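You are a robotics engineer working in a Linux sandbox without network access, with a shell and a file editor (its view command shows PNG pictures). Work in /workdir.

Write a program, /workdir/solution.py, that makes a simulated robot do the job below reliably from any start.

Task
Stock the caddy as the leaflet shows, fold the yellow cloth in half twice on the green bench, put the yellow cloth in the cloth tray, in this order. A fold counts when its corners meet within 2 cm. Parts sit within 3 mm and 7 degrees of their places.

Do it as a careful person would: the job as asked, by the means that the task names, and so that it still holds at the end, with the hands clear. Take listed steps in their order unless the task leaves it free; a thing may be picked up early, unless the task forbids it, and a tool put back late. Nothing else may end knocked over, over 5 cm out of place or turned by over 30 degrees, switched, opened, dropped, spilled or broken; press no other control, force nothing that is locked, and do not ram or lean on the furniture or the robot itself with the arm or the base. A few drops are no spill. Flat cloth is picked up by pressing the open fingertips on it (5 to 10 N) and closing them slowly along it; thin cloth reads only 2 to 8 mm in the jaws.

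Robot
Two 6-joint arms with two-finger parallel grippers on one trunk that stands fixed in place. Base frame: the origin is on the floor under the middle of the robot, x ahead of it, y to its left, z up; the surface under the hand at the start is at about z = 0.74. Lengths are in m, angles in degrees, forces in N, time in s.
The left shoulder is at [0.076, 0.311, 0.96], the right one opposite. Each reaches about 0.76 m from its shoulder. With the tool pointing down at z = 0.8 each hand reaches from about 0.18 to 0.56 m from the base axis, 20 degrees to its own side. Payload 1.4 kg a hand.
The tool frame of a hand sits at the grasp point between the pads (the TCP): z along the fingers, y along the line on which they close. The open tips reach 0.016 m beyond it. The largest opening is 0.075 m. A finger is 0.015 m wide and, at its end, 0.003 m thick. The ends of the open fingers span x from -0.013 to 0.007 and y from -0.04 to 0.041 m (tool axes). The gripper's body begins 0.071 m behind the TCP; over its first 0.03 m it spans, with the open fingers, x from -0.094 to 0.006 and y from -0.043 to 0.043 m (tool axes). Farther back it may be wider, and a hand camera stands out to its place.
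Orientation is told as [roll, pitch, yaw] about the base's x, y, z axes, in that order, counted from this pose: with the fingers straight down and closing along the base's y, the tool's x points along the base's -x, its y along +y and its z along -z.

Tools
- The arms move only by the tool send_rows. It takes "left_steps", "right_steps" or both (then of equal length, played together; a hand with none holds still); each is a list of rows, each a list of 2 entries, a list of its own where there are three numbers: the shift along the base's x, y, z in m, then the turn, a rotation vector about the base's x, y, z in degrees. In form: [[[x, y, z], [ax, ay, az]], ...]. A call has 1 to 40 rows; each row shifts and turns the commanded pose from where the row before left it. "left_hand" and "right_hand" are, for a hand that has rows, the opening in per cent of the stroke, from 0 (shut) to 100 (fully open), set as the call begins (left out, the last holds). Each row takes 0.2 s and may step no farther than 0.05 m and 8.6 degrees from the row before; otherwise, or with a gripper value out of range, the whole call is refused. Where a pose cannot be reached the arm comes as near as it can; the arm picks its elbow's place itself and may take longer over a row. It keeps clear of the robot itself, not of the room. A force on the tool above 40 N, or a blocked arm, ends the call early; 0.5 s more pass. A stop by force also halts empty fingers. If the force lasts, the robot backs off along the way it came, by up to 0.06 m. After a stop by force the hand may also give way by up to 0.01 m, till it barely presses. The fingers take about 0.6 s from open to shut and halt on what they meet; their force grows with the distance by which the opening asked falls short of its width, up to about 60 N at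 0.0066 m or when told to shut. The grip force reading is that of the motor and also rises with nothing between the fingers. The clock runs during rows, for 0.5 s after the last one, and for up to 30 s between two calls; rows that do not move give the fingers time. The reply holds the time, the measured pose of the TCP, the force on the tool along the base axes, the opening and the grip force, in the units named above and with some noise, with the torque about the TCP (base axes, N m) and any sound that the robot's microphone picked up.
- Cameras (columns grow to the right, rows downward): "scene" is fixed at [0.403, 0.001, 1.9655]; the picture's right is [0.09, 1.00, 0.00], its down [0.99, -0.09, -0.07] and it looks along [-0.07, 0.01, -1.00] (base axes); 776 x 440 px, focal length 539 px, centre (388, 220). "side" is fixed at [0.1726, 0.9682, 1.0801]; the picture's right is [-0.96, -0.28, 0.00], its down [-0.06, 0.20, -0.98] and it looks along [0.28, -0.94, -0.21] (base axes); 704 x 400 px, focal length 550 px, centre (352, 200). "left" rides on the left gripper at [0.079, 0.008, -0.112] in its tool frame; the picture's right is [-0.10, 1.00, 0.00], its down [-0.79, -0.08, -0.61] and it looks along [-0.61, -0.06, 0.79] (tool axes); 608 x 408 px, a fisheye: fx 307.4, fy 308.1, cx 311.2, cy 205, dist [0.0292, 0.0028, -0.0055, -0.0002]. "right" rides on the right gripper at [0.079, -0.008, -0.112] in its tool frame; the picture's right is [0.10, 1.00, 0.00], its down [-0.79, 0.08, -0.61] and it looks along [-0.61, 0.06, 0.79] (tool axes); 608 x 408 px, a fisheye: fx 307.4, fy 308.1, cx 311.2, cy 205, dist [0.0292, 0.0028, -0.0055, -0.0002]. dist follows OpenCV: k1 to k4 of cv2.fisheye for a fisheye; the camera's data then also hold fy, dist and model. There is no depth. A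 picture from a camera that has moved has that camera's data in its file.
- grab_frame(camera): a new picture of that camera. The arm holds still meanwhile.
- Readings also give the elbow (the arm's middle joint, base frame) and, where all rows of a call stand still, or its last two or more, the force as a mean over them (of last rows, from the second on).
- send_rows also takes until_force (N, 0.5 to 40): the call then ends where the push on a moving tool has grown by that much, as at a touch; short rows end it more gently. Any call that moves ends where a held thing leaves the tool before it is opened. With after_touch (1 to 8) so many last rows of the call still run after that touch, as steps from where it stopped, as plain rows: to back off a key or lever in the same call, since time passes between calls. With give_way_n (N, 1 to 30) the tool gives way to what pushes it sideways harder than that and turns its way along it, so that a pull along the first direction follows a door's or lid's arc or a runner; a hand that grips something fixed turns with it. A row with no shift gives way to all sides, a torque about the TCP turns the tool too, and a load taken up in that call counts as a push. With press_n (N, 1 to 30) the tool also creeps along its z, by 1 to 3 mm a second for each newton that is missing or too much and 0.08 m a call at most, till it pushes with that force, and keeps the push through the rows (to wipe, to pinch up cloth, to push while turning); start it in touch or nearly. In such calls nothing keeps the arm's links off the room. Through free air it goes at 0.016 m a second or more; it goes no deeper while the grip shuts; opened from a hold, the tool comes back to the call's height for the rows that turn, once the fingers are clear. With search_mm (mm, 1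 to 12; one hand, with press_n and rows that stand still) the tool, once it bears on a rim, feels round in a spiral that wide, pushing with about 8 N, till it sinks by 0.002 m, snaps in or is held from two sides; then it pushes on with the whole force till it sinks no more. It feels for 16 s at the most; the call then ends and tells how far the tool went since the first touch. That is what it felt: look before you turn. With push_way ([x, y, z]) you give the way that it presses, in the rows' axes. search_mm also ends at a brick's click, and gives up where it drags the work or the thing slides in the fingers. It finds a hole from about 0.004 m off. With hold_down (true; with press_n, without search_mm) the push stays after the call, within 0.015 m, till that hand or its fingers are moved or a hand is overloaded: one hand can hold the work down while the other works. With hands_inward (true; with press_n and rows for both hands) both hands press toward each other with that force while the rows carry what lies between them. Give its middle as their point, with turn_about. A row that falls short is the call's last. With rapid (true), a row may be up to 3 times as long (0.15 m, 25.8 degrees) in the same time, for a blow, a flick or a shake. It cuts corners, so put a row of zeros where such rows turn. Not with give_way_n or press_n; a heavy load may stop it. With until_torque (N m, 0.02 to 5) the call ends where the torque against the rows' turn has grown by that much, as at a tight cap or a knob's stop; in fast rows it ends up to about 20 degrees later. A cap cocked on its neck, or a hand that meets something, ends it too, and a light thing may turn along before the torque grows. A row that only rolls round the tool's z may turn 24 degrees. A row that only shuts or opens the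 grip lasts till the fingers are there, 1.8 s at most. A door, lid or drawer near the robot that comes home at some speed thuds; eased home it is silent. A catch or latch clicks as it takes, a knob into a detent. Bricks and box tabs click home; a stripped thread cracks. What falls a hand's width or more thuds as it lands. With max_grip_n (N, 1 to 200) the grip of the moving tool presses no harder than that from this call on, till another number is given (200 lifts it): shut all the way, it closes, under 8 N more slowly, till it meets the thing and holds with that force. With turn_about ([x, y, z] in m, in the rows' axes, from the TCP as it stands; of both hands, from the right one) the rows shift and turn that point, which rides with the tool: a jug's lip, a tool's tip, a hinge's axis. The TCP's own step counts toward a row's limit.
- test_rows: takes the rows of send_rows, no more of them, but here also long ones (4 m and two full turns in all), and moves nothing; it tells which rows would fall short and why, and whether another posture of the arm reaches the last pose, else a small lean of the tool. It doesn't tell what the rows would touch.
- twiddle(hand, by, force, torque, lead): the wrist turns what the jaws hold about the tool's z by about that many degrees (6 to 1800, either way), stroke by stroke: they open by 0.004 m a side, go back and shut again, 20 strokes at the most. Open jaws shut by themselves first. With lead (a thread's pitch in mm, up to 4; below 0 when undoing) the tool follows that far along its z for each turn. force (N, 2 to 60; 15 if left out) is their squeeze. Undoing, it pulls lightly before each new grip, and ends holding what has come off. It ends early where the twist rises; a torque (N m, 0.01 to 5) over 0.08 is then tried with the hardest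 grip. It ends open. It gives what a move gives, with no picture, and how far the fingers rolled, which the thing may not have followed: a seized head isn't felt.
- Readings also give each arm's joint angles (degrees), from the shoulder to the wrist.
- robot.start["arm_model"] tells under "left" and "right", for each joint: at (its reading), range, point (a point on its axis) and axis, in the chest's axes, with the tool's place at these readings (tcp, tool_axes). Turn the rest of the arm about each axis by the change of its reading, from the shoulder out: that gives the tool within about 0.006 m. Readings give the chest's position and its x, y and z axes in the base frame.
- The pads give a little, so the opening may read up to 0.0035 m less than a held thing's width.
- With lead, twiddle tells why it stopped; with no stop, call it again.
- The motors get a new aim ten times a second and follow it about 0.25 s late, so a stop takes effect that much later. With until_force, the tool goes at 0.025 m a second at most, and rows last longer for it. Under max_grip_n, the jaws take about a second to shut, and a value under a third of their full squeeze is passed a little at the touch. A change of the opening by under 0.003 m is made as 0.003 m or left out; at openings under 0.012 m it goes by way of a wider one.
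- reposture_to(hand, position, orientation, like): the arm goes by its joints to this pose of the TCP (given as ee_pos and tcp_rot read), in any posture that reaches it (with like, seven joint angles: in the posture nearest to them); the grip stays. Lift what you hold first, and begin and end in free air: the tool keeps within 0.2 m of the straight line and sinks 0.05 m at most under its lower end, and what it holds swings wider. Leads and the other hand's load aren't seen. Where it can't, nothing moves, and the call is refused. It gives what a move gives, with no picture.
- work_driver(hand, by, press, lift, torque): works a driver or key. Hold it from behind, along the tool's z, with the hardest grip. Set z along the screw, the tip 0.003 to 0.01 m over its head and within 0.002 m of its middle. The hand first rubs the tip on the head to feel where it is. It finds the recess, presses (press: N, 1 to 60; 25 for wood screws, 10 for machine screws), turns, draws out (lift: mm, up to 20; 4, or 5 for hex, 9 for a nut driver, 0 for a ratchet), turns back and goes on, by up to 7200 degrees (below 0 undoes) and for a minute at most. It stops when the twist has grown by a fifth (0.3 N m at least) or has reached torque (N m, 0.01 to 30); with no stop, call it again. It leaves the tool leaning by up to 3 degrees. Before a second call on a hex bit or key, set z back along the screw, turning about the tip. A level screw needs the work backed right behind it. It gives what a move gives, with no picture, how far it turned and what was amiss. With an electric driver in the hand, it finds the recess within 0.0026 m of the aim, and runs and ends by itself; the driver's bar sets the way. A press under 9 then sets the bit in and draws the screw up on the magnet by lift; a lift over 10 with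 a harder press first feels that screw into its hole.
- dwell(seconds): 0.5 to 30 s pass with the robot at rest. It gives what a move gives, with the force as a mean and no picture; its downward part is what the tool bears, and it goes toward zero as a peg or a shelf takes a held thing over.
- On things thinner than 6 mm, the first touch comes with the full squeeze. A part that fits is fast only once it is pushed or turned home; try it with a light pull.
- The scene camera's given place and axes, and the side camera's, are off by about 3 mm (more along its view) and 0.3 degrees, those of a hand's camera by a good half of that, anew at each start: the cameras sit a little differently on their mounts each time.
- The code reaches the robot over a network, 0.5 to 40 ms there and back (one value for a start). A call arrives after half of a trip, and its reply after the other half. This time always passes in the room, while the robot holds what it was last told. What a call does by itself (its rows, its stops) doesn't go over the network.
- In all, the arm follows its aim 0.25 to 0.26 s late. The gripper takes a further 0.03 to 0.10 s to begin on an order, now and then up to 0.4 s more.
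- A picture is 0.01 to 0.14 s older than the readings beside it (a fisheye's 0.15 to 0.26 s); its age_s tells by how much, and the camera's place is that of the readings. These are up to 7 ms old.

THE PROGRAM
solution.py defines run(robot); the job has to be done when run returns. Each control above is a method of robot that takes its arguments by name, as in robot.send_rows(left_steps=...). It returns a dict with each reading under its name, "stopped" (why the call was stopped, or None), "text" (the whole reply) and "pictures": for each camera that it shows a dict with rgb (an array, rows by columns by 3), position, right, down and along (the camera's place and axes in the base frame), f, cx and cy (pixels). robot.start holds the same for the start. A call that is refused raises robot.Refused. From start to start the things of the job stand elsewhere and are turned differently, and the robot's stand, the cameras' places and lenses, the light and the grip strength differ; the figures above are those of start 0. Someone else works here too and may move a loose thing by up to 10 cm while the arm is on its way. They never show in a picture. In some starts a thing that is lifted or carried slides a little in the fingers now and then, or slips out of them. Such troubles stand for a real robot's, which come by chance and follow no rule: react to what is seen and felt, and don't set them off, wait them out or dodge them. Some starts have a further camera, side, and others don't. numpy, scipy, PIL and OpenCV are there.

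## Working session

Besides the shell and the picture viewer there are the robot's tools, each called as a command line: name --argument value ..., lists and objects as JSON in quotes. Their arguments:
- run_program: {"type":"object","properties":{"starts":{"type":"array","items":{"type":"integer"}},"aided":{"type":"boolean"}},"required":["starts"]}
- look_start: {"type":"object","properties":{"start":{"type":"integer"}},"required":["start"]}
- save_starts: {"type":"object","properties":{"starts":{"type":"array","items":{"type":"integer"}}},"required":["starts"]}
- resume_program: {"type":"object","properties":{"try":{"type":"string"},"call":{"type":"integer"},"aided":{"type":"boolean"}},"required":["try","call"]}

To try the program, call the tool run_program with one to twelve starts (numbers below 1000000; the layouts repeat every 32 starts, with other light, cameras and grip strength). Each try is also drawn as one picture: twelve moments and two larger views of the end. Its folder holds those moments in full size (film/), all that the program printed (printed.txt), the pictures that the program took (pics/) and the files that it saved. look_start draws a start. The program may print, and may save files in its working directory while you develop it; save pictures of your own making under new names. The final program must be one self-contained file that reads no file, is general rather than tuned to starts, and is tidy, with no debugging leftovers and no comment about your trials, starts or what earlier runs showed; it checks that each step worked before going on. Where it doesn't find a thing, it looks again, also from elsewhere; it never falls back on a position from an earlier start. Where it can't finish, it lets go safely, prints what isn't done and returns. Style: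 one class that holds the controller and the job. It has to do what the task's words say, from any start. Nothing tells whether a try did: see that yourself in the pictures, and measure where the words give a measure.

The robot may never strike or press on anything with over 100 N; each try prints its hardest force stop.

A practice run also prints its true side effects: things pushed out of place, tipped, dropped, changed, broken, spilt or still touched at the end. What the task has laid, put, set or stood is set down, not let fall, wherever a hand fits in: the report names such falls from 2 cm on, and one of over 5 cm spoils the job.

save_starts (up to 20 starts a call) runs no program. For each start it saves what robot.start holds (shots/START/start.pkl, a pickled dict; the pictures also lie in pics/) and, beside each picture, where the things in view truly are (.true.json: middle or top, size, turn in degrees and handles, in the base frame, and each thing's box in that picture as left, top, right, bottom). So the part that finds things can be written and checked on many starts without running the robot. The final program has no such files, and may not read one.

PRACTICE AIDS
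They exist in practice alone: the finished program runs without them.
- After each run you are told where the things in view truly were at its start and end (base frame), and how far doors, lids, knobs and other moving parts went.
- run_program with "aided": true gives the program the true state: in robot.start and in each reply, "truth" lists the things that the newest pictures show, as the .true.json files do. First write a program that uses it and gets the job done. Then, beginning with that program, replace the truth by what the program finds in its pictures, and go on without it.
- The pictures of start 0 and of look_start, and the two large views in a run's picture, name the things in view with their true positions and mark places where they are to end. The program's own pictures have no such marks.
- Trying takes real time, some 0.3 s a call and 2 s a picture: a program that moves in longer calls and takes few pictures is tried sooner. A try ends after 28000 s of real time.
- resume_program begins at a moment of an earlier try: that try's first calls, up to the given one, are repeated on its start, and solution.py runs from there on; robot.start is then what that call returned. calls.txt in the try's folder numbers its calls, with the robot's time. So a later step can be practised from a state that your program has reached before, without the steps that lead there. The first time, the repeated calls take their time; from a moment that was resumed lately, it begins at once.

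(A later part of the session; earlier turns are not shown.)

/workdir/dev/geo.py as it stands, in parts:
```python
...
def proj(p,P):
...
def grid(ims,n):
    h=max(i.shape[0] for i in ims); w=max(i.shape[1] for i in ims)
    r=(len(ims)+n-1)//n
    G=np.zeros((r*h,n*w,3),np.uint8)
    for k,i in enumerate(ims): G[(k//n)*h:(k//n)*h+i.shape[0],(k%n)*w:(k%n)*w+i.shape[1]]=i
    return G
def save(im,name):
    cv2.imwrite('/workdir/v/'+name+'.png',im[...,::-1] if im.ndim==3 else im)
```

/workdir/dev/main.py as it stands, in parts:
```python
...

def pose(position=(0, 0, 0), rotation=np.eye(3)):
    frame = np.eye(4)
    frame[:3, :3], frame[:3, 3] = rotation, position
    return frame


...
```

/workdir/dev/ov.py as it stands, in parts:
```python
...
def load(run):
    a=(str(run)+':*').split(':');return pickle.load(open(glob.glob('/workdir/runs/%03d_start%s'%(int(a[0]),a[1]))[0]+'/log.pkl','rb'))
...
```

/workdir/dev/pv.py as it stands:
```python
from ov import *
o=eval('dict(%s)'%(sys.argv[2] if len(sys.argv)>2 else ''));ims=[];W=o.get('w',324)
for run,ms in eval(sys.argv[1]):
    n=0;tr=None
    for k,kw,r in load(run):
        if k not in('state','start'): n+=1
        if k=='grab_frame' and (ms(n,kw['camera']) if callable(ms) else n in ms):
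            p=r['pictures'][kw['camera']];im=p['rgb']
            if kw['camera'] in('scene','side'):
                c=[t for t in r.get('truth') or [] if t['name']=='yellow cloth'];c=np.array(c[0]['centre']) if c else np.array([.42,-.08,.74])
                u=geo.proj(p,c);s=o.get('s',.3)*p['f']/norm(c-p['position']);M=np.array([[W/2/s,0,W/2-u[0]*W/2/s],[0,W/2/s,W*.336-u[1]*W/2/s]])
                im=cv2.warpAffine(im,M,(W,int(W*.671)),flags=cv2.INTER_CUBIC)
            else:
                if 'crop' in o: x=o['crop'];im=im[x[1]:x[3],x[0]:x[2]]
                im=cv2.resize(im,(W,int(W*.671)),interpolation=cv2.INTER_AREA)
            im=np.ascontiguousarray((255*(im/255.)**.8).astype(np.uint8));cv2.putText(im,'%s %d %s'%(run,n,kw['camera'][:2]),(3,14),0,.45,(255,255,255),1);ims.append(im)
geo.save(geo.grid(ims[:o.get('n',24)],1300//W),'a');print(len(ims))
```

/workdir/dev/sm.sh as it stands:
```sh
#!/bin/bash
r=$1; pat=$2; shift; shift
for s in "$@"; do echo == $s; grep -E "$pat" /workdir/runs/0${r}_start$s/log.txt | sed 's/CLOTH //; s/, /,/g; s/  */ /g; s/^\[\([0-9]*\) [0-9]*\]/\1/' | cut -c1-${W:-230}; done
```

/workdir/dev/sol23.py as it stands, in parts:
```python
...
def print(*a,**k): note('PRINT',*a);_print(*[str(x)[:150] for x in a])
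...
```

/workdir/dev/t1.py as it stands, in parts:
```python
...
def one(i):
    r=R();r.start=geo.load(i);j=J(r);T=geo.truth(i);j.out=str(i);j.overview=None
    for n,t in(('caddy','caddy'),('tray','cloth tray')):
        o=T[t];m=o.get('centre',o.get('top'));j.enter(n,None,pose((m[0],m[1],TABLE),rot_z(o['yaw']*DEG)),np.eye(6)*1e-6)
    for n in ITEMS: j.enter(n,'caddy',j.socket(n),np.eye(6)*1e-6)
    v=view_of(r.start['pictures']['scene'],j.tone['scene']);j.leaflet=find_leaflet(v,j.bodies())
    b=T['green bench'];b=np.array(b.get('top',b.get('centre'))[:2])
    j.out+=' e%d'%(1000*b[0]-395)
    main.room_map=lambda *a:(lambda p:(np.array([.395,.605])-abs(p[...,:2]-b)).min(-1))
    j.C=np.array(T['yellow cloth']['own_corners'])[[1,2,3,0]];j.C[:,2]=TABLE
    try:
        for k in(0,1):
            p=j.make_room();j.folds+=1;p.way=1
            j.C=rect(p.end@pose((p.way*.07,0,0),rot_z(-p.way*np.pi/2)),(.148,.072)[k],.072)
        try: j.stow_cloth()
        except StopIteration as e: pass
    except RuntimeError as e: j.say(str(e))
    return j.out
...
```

```bash
cd /workdir/dev; W=200 ./sm.sh 34 "CENTRE|PINCH|CLOTH (laid|lifted|over)" 3 10 39 | cut -c1-130; W=250 ./sm.sh 34 "PLAN3|PINCH [0-9]|touch.* r \[|FOLD2" 35 51 39; W=250 ./sm.sh 34 "HERE|SLIDE|TEXT|PLAN" 24
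```

```text
== 3
30 CENTRE left [-148.3 145.7] off -1.3 roll -0.15
31 CENTRE right [-141.8 151.9] off 5.0 roll -0.53
33 PINCH left soft 10.5 firm 3.2 [-1.7 -1.8 11.4] right soft 12.6 firm 4.4 [ 0.5 3.1 14. ]
34 CENTRE left [-112.4 131.6] off 9.6 roll 0.04
35 CENTRE right [-129. 129.4] off 0.2 roll -0.50
40 lifted [[557,188,767],[559,-110,751],[574,-115,760],[570,183,761]] top 0.903
43 laid [[495,193,741],[516,-106,741],[514,-109,743],[504,189,741]] top 0.756
69 CENTRE left [-150. 151.9] off 0.9 roll -0.04
70 CENTRE right [-148. 153.] off 2.5 roll -0.08
72 PINCH left soft 15.1 firm 6.3 [-1.3 -1.1 17.9] right soft 13.0 firm 2.7 [-1.7 0.5 13.3]
73 CENTRE left [-127.3 134.7] off 3.7 roll -0.11
74 CENTRE right [-136.6 122.1] off -7.2 roll -0.35
79 lifted [[568,55,752],[582,55,756],[584,64,768],[567,54,757]] top 0.904
82 laid [[537,62,743],[535,65,747],[522,77,746],[526,61,741]] top 0.765
98 PINCH 2.9
102 lifted [[410,66,795],[440,84,807],[445,85,828],[403,43,786]] top 0.941
105 over [[630,-288,802],[645,-297,813],[647,-315,832],[599,-282,790]] top 0.943
107 laid [[618,-287,746],[626,-280,748],[620,-262,748],[596,-280,745]] top 0.777
== 10
37 CENTRE left [-157.6 146.8] off -5.4 roll 0.30
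38 CENTRE right [-149.6 152.6] off 1.5 roll 0.01
40 PINCH left soft 10.5 firm 2.8 [-1.3 -0.9 14.5] right soft 12.9 firm 3.8 [-2.9 2.1 13.7]
41 CENTRE left [-118.4 129.9] off 5.7 roll 0.06
42 CENTRE right [-118.2 135.9] off 8.9 roll 0.21
47 lifted [[549,132,774],[563,-164,759],[570,-182,782],[561,116,765]] top 0.907
50 laid [[491,128,741],[513,-169,742],[493,-187,742],[504,112,741]] top 0.759
76 CENTRE left [-160.8 152.7] off -4.1 roll 0.16
77 CENTRE right [-161.1] off -80.6 roll 0.28
79 PINCH left soft 12.3 firm 3.8 [-2.5 -0.9 13.5] right soft 14.0 firm 3.2 [-1.4 2.4 15.1]
80 CENTRE left [-132.8 145.6] off 6.4 roll -0.53
81 CENTRE right [-147.1 135. ] off -6.0 roll -0.08
86 lifted [[523,-107,741],[577,-72,741],[592,-15,754],[568,-5,776]] top 0.91
89 laid [[467,-113,741],[556,-63,747],[539,-13,741],[490,6,741]] top 0.773
105 PINCH 2.1
109 lifted [[408,-54,756],[430,-41,756],[414,-11,780],[363,-20,814]] top 0.946
112 over [[601,-505,755],[616,-514,754],[648,-505,781],[629,-458,815]] top 0.945
114 laid [[591,-518,745],[596,-520,753],[631,-494,745],[646,-416,748]] top 0.772
== 39
30 CENTRE left [-145.6 145.4] off -0.1 roll -0.15
31 CENTRE right [-146.4 146.7] off 0.1 roll 0.07
33 PINCH left soft 12.5 firm 4.2 [-0.6 -3.4 15.6] right soft 11.7 firm 2.9 [-0.2 3. 11.8]
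34 CENTRE left [-127.8 130.8] off 1.5 roll -0.37
35 CENTRE right [-129.8 132.8] off 1.5 roll -0.03
40 lifted [[561,138,755],[586,-158,758],[599,-157,763],[574,140,762]] top 0.906
43 laid [[495,135,741],[514,-162,741],[512,-161,743],[492,136,742]] top 0.758
69 CENTRE left [-152.5 150.8] off -0.8 roll -0.08
70 CENTRE right [-154.5 151.5] off -1.5 roll 0.14
72 PINCH left soft 16.4 firm 7.0 [ 1.7 -1.3 16.8] right soft 15.1 firm 3.1 [ 0.3 1.4 16.3]
73 CENTRE left [-135.1 135. ] off -0.0 roll -0.10
74 CENTRE right [-135.8 130.2] off -2.8 roll 0.02
79 lifted [[594,8,755],[604,29,754],[605,29,763],[592,9,758]] top 0.908
82 laid [[524,17,742],[535,46,741],[532,50,743],[518,19,741]] top 0.763
99 PINCH 2.9
103 lifted [[424,59,809],[445,79,811],[450,83,821],[402,68,783]] top 0.945
106 over [[494,-407,804],[516,-427,806],[521,-432,816],[499,-396,779]] top 0.943
108 laid [[489,-362,747],[497,-373,749],[503,-361,750],[491,-383,745]] top 0.77
== 35
88 FOLD2 [[545,54,741],[546,45,744],[543,52,746],[528,66,741]] top 0.765
PRINT S FOLD2 [[-1,4,-2],[8,7,1],[2,3,3],[-9,-14,-2]] 28 top 0.765
88 PLAN3 1.8 (3,0,2,12,45,40,60,-67,0.5)
97 touch [[556,54,741],[557,44,744],[554,52,745],[538,67,741]] r [414,7,765] roll -41.3 d [-71,-76,-73,-57] top 0.759
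99 PINCH 0.0
111 touch [[556,52,741],[556,42,744],[552,50,746],[538,65,741]] r [419,5,766] roll -41.4 d [-68,-71,-69,-54] top 0.759
113 PINCH 0.0
125 touch [[561,51,741],[561,41,744],[554,49,746],[544,64,741]] r [422,4,766] roll -41.2 d [-69,-73,-68,-56] top 0.76
127 PINCH 0.0
== 51
94 FOLD2 [[560,11,742],[559,5,745],[552,20,746],[551,14,741]] top 0.76
PRINT S FOLD2 [[0,5,-2],[6,6,2],[-6,-6,2],[0,-5,-2]] 17 top 0.76
94 PLAN3 2.2 (2,0,2,24,45,40,60,-87,0.5)
103 touch [[563,11,742],[563,5,745],[556,20,746],[555,14,741]] r [403,-24,758] roll -40.5 d [-88,-92,-85,-82] top 0.76
105 PINCH 1.3
117 touch [[574,13,743],[573,6,745],[563,22,746],[566,16,741]] r [418,-27,759] roll -40.6 d [-83,-86,-76,-76] top 0.76
119 PINCH 0.2
131 touch [[571,12,743],[569,6,745],[559,23,746],[563,16,741]] r [423,-27,761] roll -40.9 d [-75,-76,-67,-67] top 0.759
133 PINCH 0.0
== 39
88 FOLD2 [[525,16,742],[537,45,741],[534,49,743],[519,19,741]] top 0.774
PRINT S FOLD2 [[16,3,0],[-15,3,-1],[-17,-1,1],[16,-4,-1]] 34 top 0.774
88 PLAN3 1.6 (3,0,2,12,45,40,60,-67,0.5)
97 touch [[532,14,742],[544,43,742],[541,48,743],[526,17,741]] r [405,-5,758] roll -40.3 d [-72,-75,-73,-67] top 0.764
99 PINCH 2.9
== 24
16 HERE inf [558.2 -27.3] -3 [302.7 285.5]
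16 SLIDE 7.7 [480. -20.] 10
23 HERE 17.1 [487.5 -28.8] 6 [301.5 300. ]
23 SLIDE 13.2 [480. -20.] 10
30 HERE 16.7 [486.1 -27.9] 7 [302.1 301.1]
30 PLAN 16.7 [463.9 -10.4] [15,15]
62 HERE inf [524. -0.7] -83 [303.3 151.3]
62 SLIDE 6.7 [480. -40.] -10
69 HERE inf [486.4 -45.8] -15 [305.7 149.1]
69 SLIDE 4.8 [440. -60.] -10
76 HERE inf [446.9 -60.3] -13 [305.5 149.3]
76 SLIDE 4.7 [440. -60.] -10
83 HERE inf [443.8 -62.5] -12 [305.3 148.9]
```

```bash
cd /workdir/src; sed -n '1,27p;96,112p;150,256p' a_geometry.py; sed -n '364,407p' a_geometry.py; cd ../dev; python pv.py "[('34:39',[72+1,74,75,76,80,81,98,100,101,103,104,109]),('34:51',[104,106,118,120])]" "w=324,s=.18"
```

```text
"""Stock the caddy, fold the yellow cloth in half twice and lay it in the cloth tray.

The things are found by their colours and located by fitting their edges in the pictures.
One Kalman filter holds their places together with the errors of the arms and cameras, so
every picture also calibrates the arm that took it. Lengths are in m and angles in radians,
except in the tables of shapes, which are in mm.
"""
import itertools
import re
from types import SimpleNamespace as Bag

import cv2
import numpy as np
from numpy.linalg import inv, norm
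from scipy.spatial import cKDTree
from scipy.spatial.transform import Rotation

MM = 0.001
DEG = np.pi / 180
TABLE = 0.74
CELL = 4 * MM
UP = np.array([0.0, 0.0, 1.0])
HANDS = ("left", "right")


# ---------------------------------------------------------------- poses

    return np.stack(np.meshgrid(*axes, indexing="ij"), -1).reshape(-1, len(axes))


# ---------------------------------------------------------------- the arms

SHOULDER = {"left": np.array([0.06, 0.3, 0.96]), "right": np.array([0.06, -0.3, 0.96])}
SHOULDER_LINK, UPPER_ARM, FOREARM, WRIST_LINK = 0.02, 0.264, (0.245, 0.06), 0.0739
WRIST_TO_TCP = np.array([0.044, 0.0, 0.1663])
FINGERS_DOWN = np.diag([-1.0, 1.0, -1.0])
JOINT_LOW = np.array([-140, -80, -66, -84, -84, -114]) * DEG
JOINT_HIGH = np.array([140, 114, 82, 84, 84, 114]) * DEG
JOINT_LAG = np.array([0.25, 0.65, 0.45, 0.45, 0.35, 0.3]) * DEG
JOINT_STIFFNESS = np.array([80.0, 80.0, 80.0, 10.0, 10.0, 10.0])
STROKE = 0.075
FINGER_TIP = 0.016


                    np.arctan2(-r[1, 2], r[1, 1])], JOINT_LOW, JOINT_HIGH)


def joint_margin(q):
    return min((q - JOINT_LOW).min(), (JOINT_HIGH - q).min())


def leaning(heading, tilt):
    """The tool's axes with the fingers leaning from straight down toward a heading."""
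    return rot_z(heading) @ rot_y(-tilt) @ FINGERS_DOWN


def read_tool(reply, hand):
    angles = Rotation.from_euler("xyz", reply[hand + "_tcp_rot"], degrees=True)
    return pose(reply[hand + "_ee_pos"], angles.as_matrix() @ FINGERS_DOWN)


def row_between(start, end):
    return np.array([end[:3, 3] - start[:3, 3], turn_vector(end[:3, :3] @ start[:3, :3].T) / DEG])


def straight(hand, start, end, count=None):
    """Joint angles along the straight way between two poses."""
    count = count or int(norm(end[:3, 3] - start[:3, 3]) / 0.03) + 1
    return [inverse(hand, blend(start, end, k / count)) for k in range(1, count + 1)]


# The gripper in its tool frame, in mm: a finger as (z, back edge, thickness), the rest as boxes.
FINGER = np.array([[-66, -97, 25], [-55, -97, 25], [-45, -78, 23], [-30, -52, 17], [-10, -35, 9], [16, -13, 3]])
FINGER_FRONT = 7
HAND_BOXES = np.array([[[-97, -50, -108], [7, 50, -64]],
                       [[-80, -36, -215], [-8, 36, -108]],
                       [[7, -19, -135], [91, 19, -100]]])
HAND_CAMERA = np.array([0.079, 0.0, -0.112])


def hand_distance(points, opening):
    """Distance from the gripper of points given in its tool frame."""
    points = points / MM
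    x, y, z = points[..., 0], abs(points[..., 1]) - opening / MM / 2, points[..., 2]
    back, thickness = (np.interp(z, FINGER[:, 0], FINGER[:, k]) for k in (1, 2))
    gaps = [np.stack([np.maximum(0.75 * (back - x), x - FINGER_FRONT), np.maximum(-y, y - thickness),
                      np.maximum(FINGER[0, 0] - z, z - FINGER[-1, 0])], -1)]
    gaps += [np.maximum(low - points, points - high) for low, high in HAND_BOXES]
    gaps = np.array(gaps)
    return (norm(np.maximum(gaps, 0), axis=-1) + np.minimum(gaps.max(-1), 0)).min(0) * MM


def body_margin(hand, tool):
    """How far the hand's camera and fingers stay outside the zone round the robot's own body."""
    margins = []
    for point, keep_off in ((apply(tool, HAND_CAMERA), 0.0), (tool[:3, 3], -0.02)):
        margins += [max(point[0] - 0.195, point[2] - 0.935) - keep_off,
                    norm(point[:2] - SHOULDER[hand][:2]) - 0.115, norm(point[:2]) - 0.17]
    back = apply(tool, lattice((-0.09,), (-0.045, 0.045), (-0.07, -0.215)))
    return min(*margins, np.max([back[:, 0] - 0.14, abs(back[:, 1]) - 0.17, back[:, 2] - 0.96], 0).min())


def hand_hulls(opening):
    """Corners of convex pieces that together cover the gripper, in its tool frame."""
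    hulls = [lattice(*box.T) for box in HAND_BOXES]
    for side, k in itertools.product((-1, 1), range(len(FINGER) - 1)):
        hulls.append(np.array([[x, side * (opening / MM / 2 + y), z] for z, back, thickness in FINGER[k:k + 2]
                               for x in (back, FINGER_FRONT) for y in (0, thickness)]))
    return [hull * MM for hull in hulls]


SHUT_HAND, OPEN_HAND = (np.concatenate(hand_hulls(opening)) for opening in (0, STROKE))


def hand_corners(opening):
    return SHUT_HAND + opening / STROKE * (OPEN_HAND - SHUT_HAND)


def hands_apart(first, second):
    """The gap between two grippers at these poses."""
    return min(hand_distance(apply(inv(a) @ b, SHUT_HAND), 0).min() for a, b in ((first, second), (second, first)))


def strain_of(hand, tool, opening, obstacles):
    """How awkward a pose of a hand is; infinite if it is out of reach or too tight."""
    heights = apply(tool, hand_corners(opening))[:, 2] - TABLE
    if heights.min() < 2 * MM or body_margin(hand, tool) < 0:
        return np.inf
    q = inverse(hand, tool)
    margin = min(joint_margin(q), joint_margin(inverse(hand, shifted(tool, 0.04 * UP))))
    if margin < 1.5 * DEG:
        return np.inf
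    near = obstacles[norm(obstacles - tool[:3, 3], axis=1) < 0.2]
    room = min(hand_distance(apply(inv(tool), near), opening).min(initial=1), heights[:8 * len(HAND_BOXES)].min())
    if room < MM:
        return np.inf
    sight = np.linspace(apply(tool, HAND_CAMERA), tool[:3, 3] - 0.03 * UP, 12)[:-2]
    blocked = norm(near[:, None] - sight, axis=2).min(initial=1) < 12 * MM
    return (10 * MM / room) ** 2 + (8 * DEG / margin) ** 2 + blocked + norm(q[4:]) ** 2 / 2


def arm_hulls(hand, q, opening):
    """Corners of convex pieces that together cover an arm, in the base frame."""
    tool, _, joints = chain(hand, q)
    cube = lattice(*[(-0.04, 0.04)] * 3) @ rot_z(q[0]).T
    return ([apply(tool, hull) for hull in hand_hulls(opening)]
            + [np.r_[start + cube, end + cube] for start, end in zip(joints[1:4], joints[2:5])])


# ---------------------------------------------------------------- the things

def kind_of(shape, paint, step=5 * MM, squeeze=25, **more):
    """A kind of thing. paint lists (colour, lowest, highest) bands of its surface, the telling one first."""
    points, normals = skin(shape, step)
    low, high = points.min(0), points.max(0)
    bands = [(colour, (points[:, 2] >= start * MM) & (points[:, 2] <= end * MM)) for colour, start, end in paint]
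    return Bag(shape=shape, points=points, normals=normals, bands=bands, middle=(low + high) / 2,
               reach=norm(high - low) / 2 + step, height=high[2], round=shape[0].half is None,
               half=np.maximum(high, -low)[:2], squeeze=squeeze, **more)


FLOOR, RIM, WALL = 10.5, 33.5, 3
ITEMS = {
    "tissue pack": kind_of(
        [solid([(0, 0), (0, 70)], half=(9.9, 25.9))],
        [("blue", 0, 71)], socket=(60, 30), holds=(54, 60, 66)),
    "dropper bottle": kind_of(
        [solid([(14.2, 0), (15.8, 2), (15.8, 25), (15.8, 50.5), (8.3, 63.5)], marks=(2, 3)),
         solid([(9.6, 63.5), (9.6, 77.5)], marks=(0,)), solid([(4.9, 77.5), (4.9, 95)], marks=())],
        [("brown", 51, 63), ("murky", 0, 24), ("label", 26, 49), ("black", 64, 96)], socket=(0, 30), holds=(47, 52)),
    "air blower": kind_of(
        [solid([(18.5, 0), (21.3, 2.7), (21.3, 50.7), (18.7, 62.8), (7.8, 74.6)], marks=()),
         solid([(5.4, 74.6), (1.7, 115)], marks=(0,))],
        [("red", 0, 73)], squeeze=10, socket=(-66, 30), holds=(49, 54)),
    "finger cot jar": kind_of(
        [solid([(18.8, 0), (18.8, 49)], marks=()), solid([(19.8, 49), (19.8, 60)])],
        [("orange", 50, 61), ("label", 0, 48)], socket=(60, -34.3), holds=(50, 56)),
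    "swab tube": kind_of(
        [solid([(10.8, 0), (10.8, 63)], marks=()), solid([(11.8, 63), (11.8, 78)])],
        [("green", 64, 79), ("label", 38, 60)], step=4 * MM, socket=(0, -34.3), holds=(67, 73)),
    "inspection torch": kind_of(
        [solid([(8.7, 0), (8.7, 53.6)], marks=()), solid([(10.5, 53.6), (10.5, 70)])],
        [("purple", 0, 52), ("white", 69.5, 71)], step=4 * MM, socket=(-66, -34.3), holds=(58, 65)),
}
LEAFLET_STEPS = (("tissue pack", "dropper bottle", "air blower"), ("finger cot jar", "swab tube", "inspection torch"))
BORES = {"dropper bottle": 17.3, "air blower": 22.7, "finger cot jar": 20.2, "swab tube": 12.2, "inspection torch": 10.1}
CADDY = kind_of(
    [solid([(0, 0), (0, FLOOR)], half=(97.8, 63.6)),
     solid([(WALL, FLOOR), (WALL, RIM)], ITEMS["tissue pack"].socket, half=(11.2, 27.2), bore=0),
     *(solid([(bore + WALL, FLOOR), (bore + WALL, RIM)], ITEMS[name].socket, bore=bore) for name, bore in BORES.items())],
    [("grey", 0, 40)], step=9 * MM)
TRAY = kind_of(
    [solid([(0, 0), (0, 4)], half=(104, 104), marks=()), solid([(5, 0), (5, 22)], half=(104, 104), bore=0)],
    [("white", 0, 30)], step=16 * MM)
KINDS = {"caddy": CADDY, "tray": TRAY, **ITEMS}
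6
```

View /workdir/runs/034_start39/film.png

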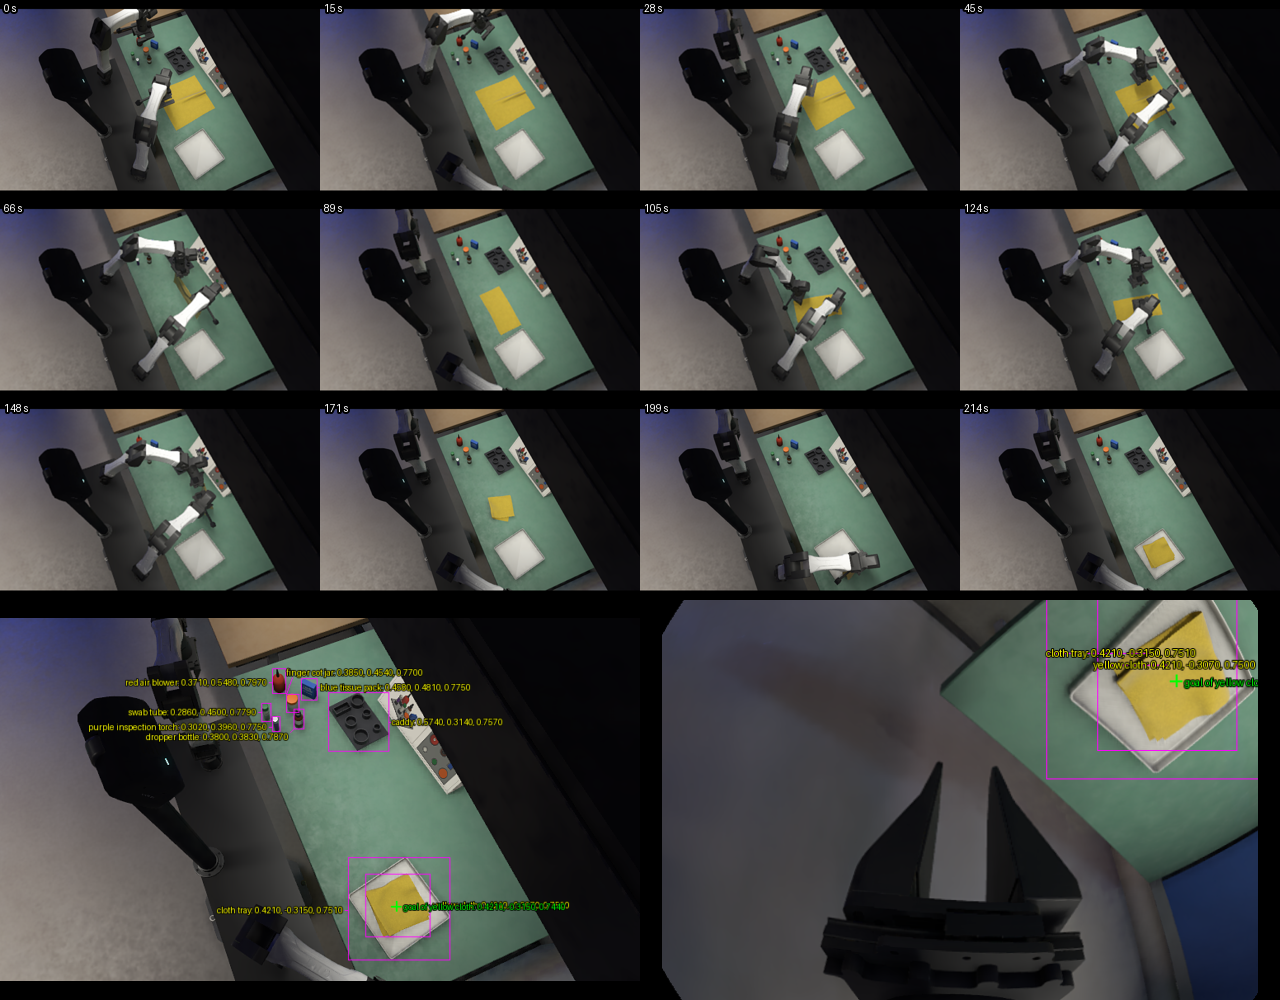

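```bash
cd /workdir/dev; python - <<'F'
from ov import *
for run in ('34:39','34:51'):
    n=0;o=[]
    for k,kw,r in load(run):
        if k not in('state','start'): n+=1
        if k=='grab_frame' and n>68: o.append('%d%s'%(n,kw['camera'][0]))
    print(o)
F
python pv.py "[('34:39',[70,74,75,76,78,79,82,88,97,99,100,103,112]),('34:51',[103,105,106])]" "w=324,s=.14"
```

```text
['69l', '70r', '73l', '74r', '78l', '79r', '82l', '88s', '91r', '93r', '95r', '97r', '100r', '103r', '105r', '106s', '108r', '113s']
['69r', '71l', '72r', '75l', '76r', '79l', '80r', '84l', '85r', '88l', '94s', '97r', '99r', '101r', '103r', '106r', '111r', '113r', '115r', '117r', '120r', '125r', '127r', '129r', '131r', '134r', '139r', '141r', '142s', '144r', '149s']
11
```

View /workdir/v/a.png

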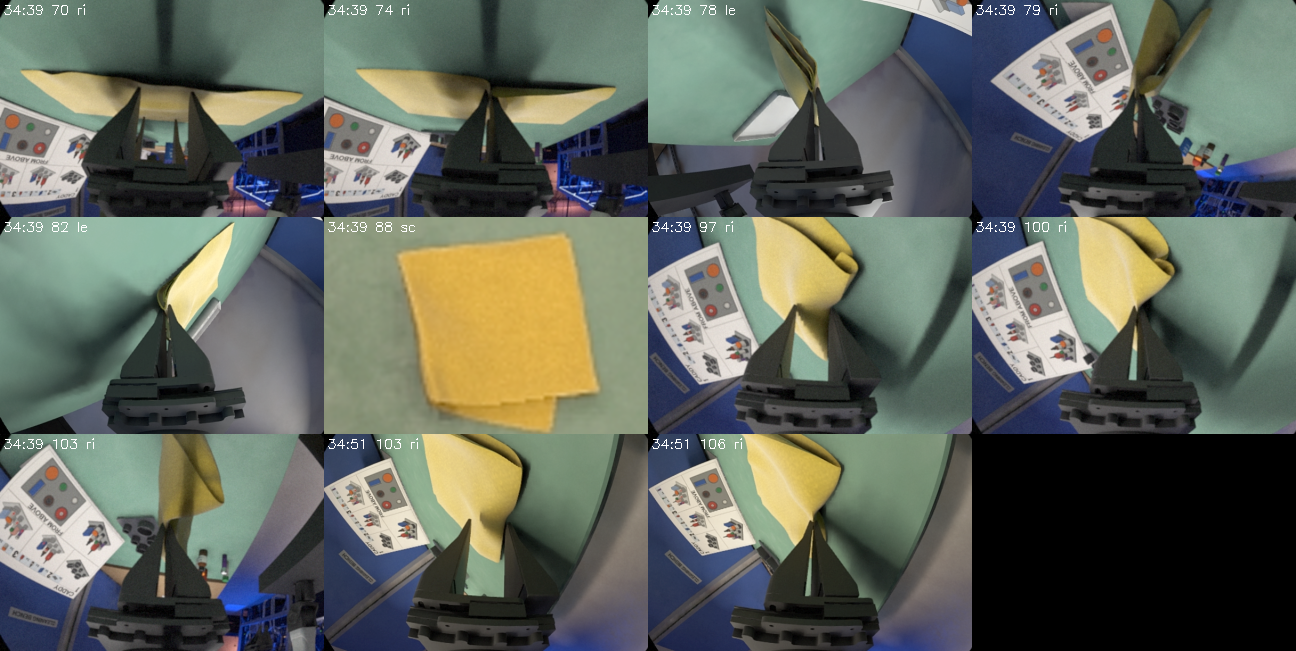

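```bash
cd /workdir/dev; cat > ps.py <<'F'
# scene crops with true corners: python ps.py RUN starts.. ; last N scene pictures
from ov import *
run=sys.argv[1];N=int(sys.argv[2]);ims=[];W=216 if len(sys.argv[3:])*N>16 else 324
for s in sys.argv[3:]:
    n=0;L=[]
    for k,kw,r in load(run+':'+s):
        if k not in('state','start'): n+=1
        if k=='grab_frame' and kw['camera']=='scene':
            p=r['pictures']['scene'];t=[t for t in r.get('truth') or [] if t['name']=='yellow cloth']
            if not t or t[0].get('top_z',0)>.85: continue
            t=t[0];c=np.array(t['centre']);u=geo.proj(p,c);q=.135*p['f']/norm(c-p['position']);z=W/2/q;M=np.array([[z,0,W/2-u[0]*z],[0,z,W/2-u[1]*z]])
            im=cv2.warpAffine(p['rgb'],M,(W,W),flags=cv2.INTER_CUBIC)
            for i,x in enumerate(t['own_corners']):
                v=M@np.r_[geo.proj(p,np.array(x)),1];cv2.circle(im,(int(v[0]),int(v[1])),2,[(255,0,0),(0,0,255),(0,255,255),(0,0,0)][i],-1)
            C=np.array(t['own_corners']);cv2.putText(im,'%s %d %.0f'%(s,n,1000*max(norm(a-b) for a in C for b in C)),(3,14),0,.45,(255,0,0),1);L.append(im)
    ims+=L[-N:]
geo.save(geo.grid(ims,1300//W),'a')
F
python ps.py 34 2 3 39 42 19 5 67
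```

```text
(no output)
```

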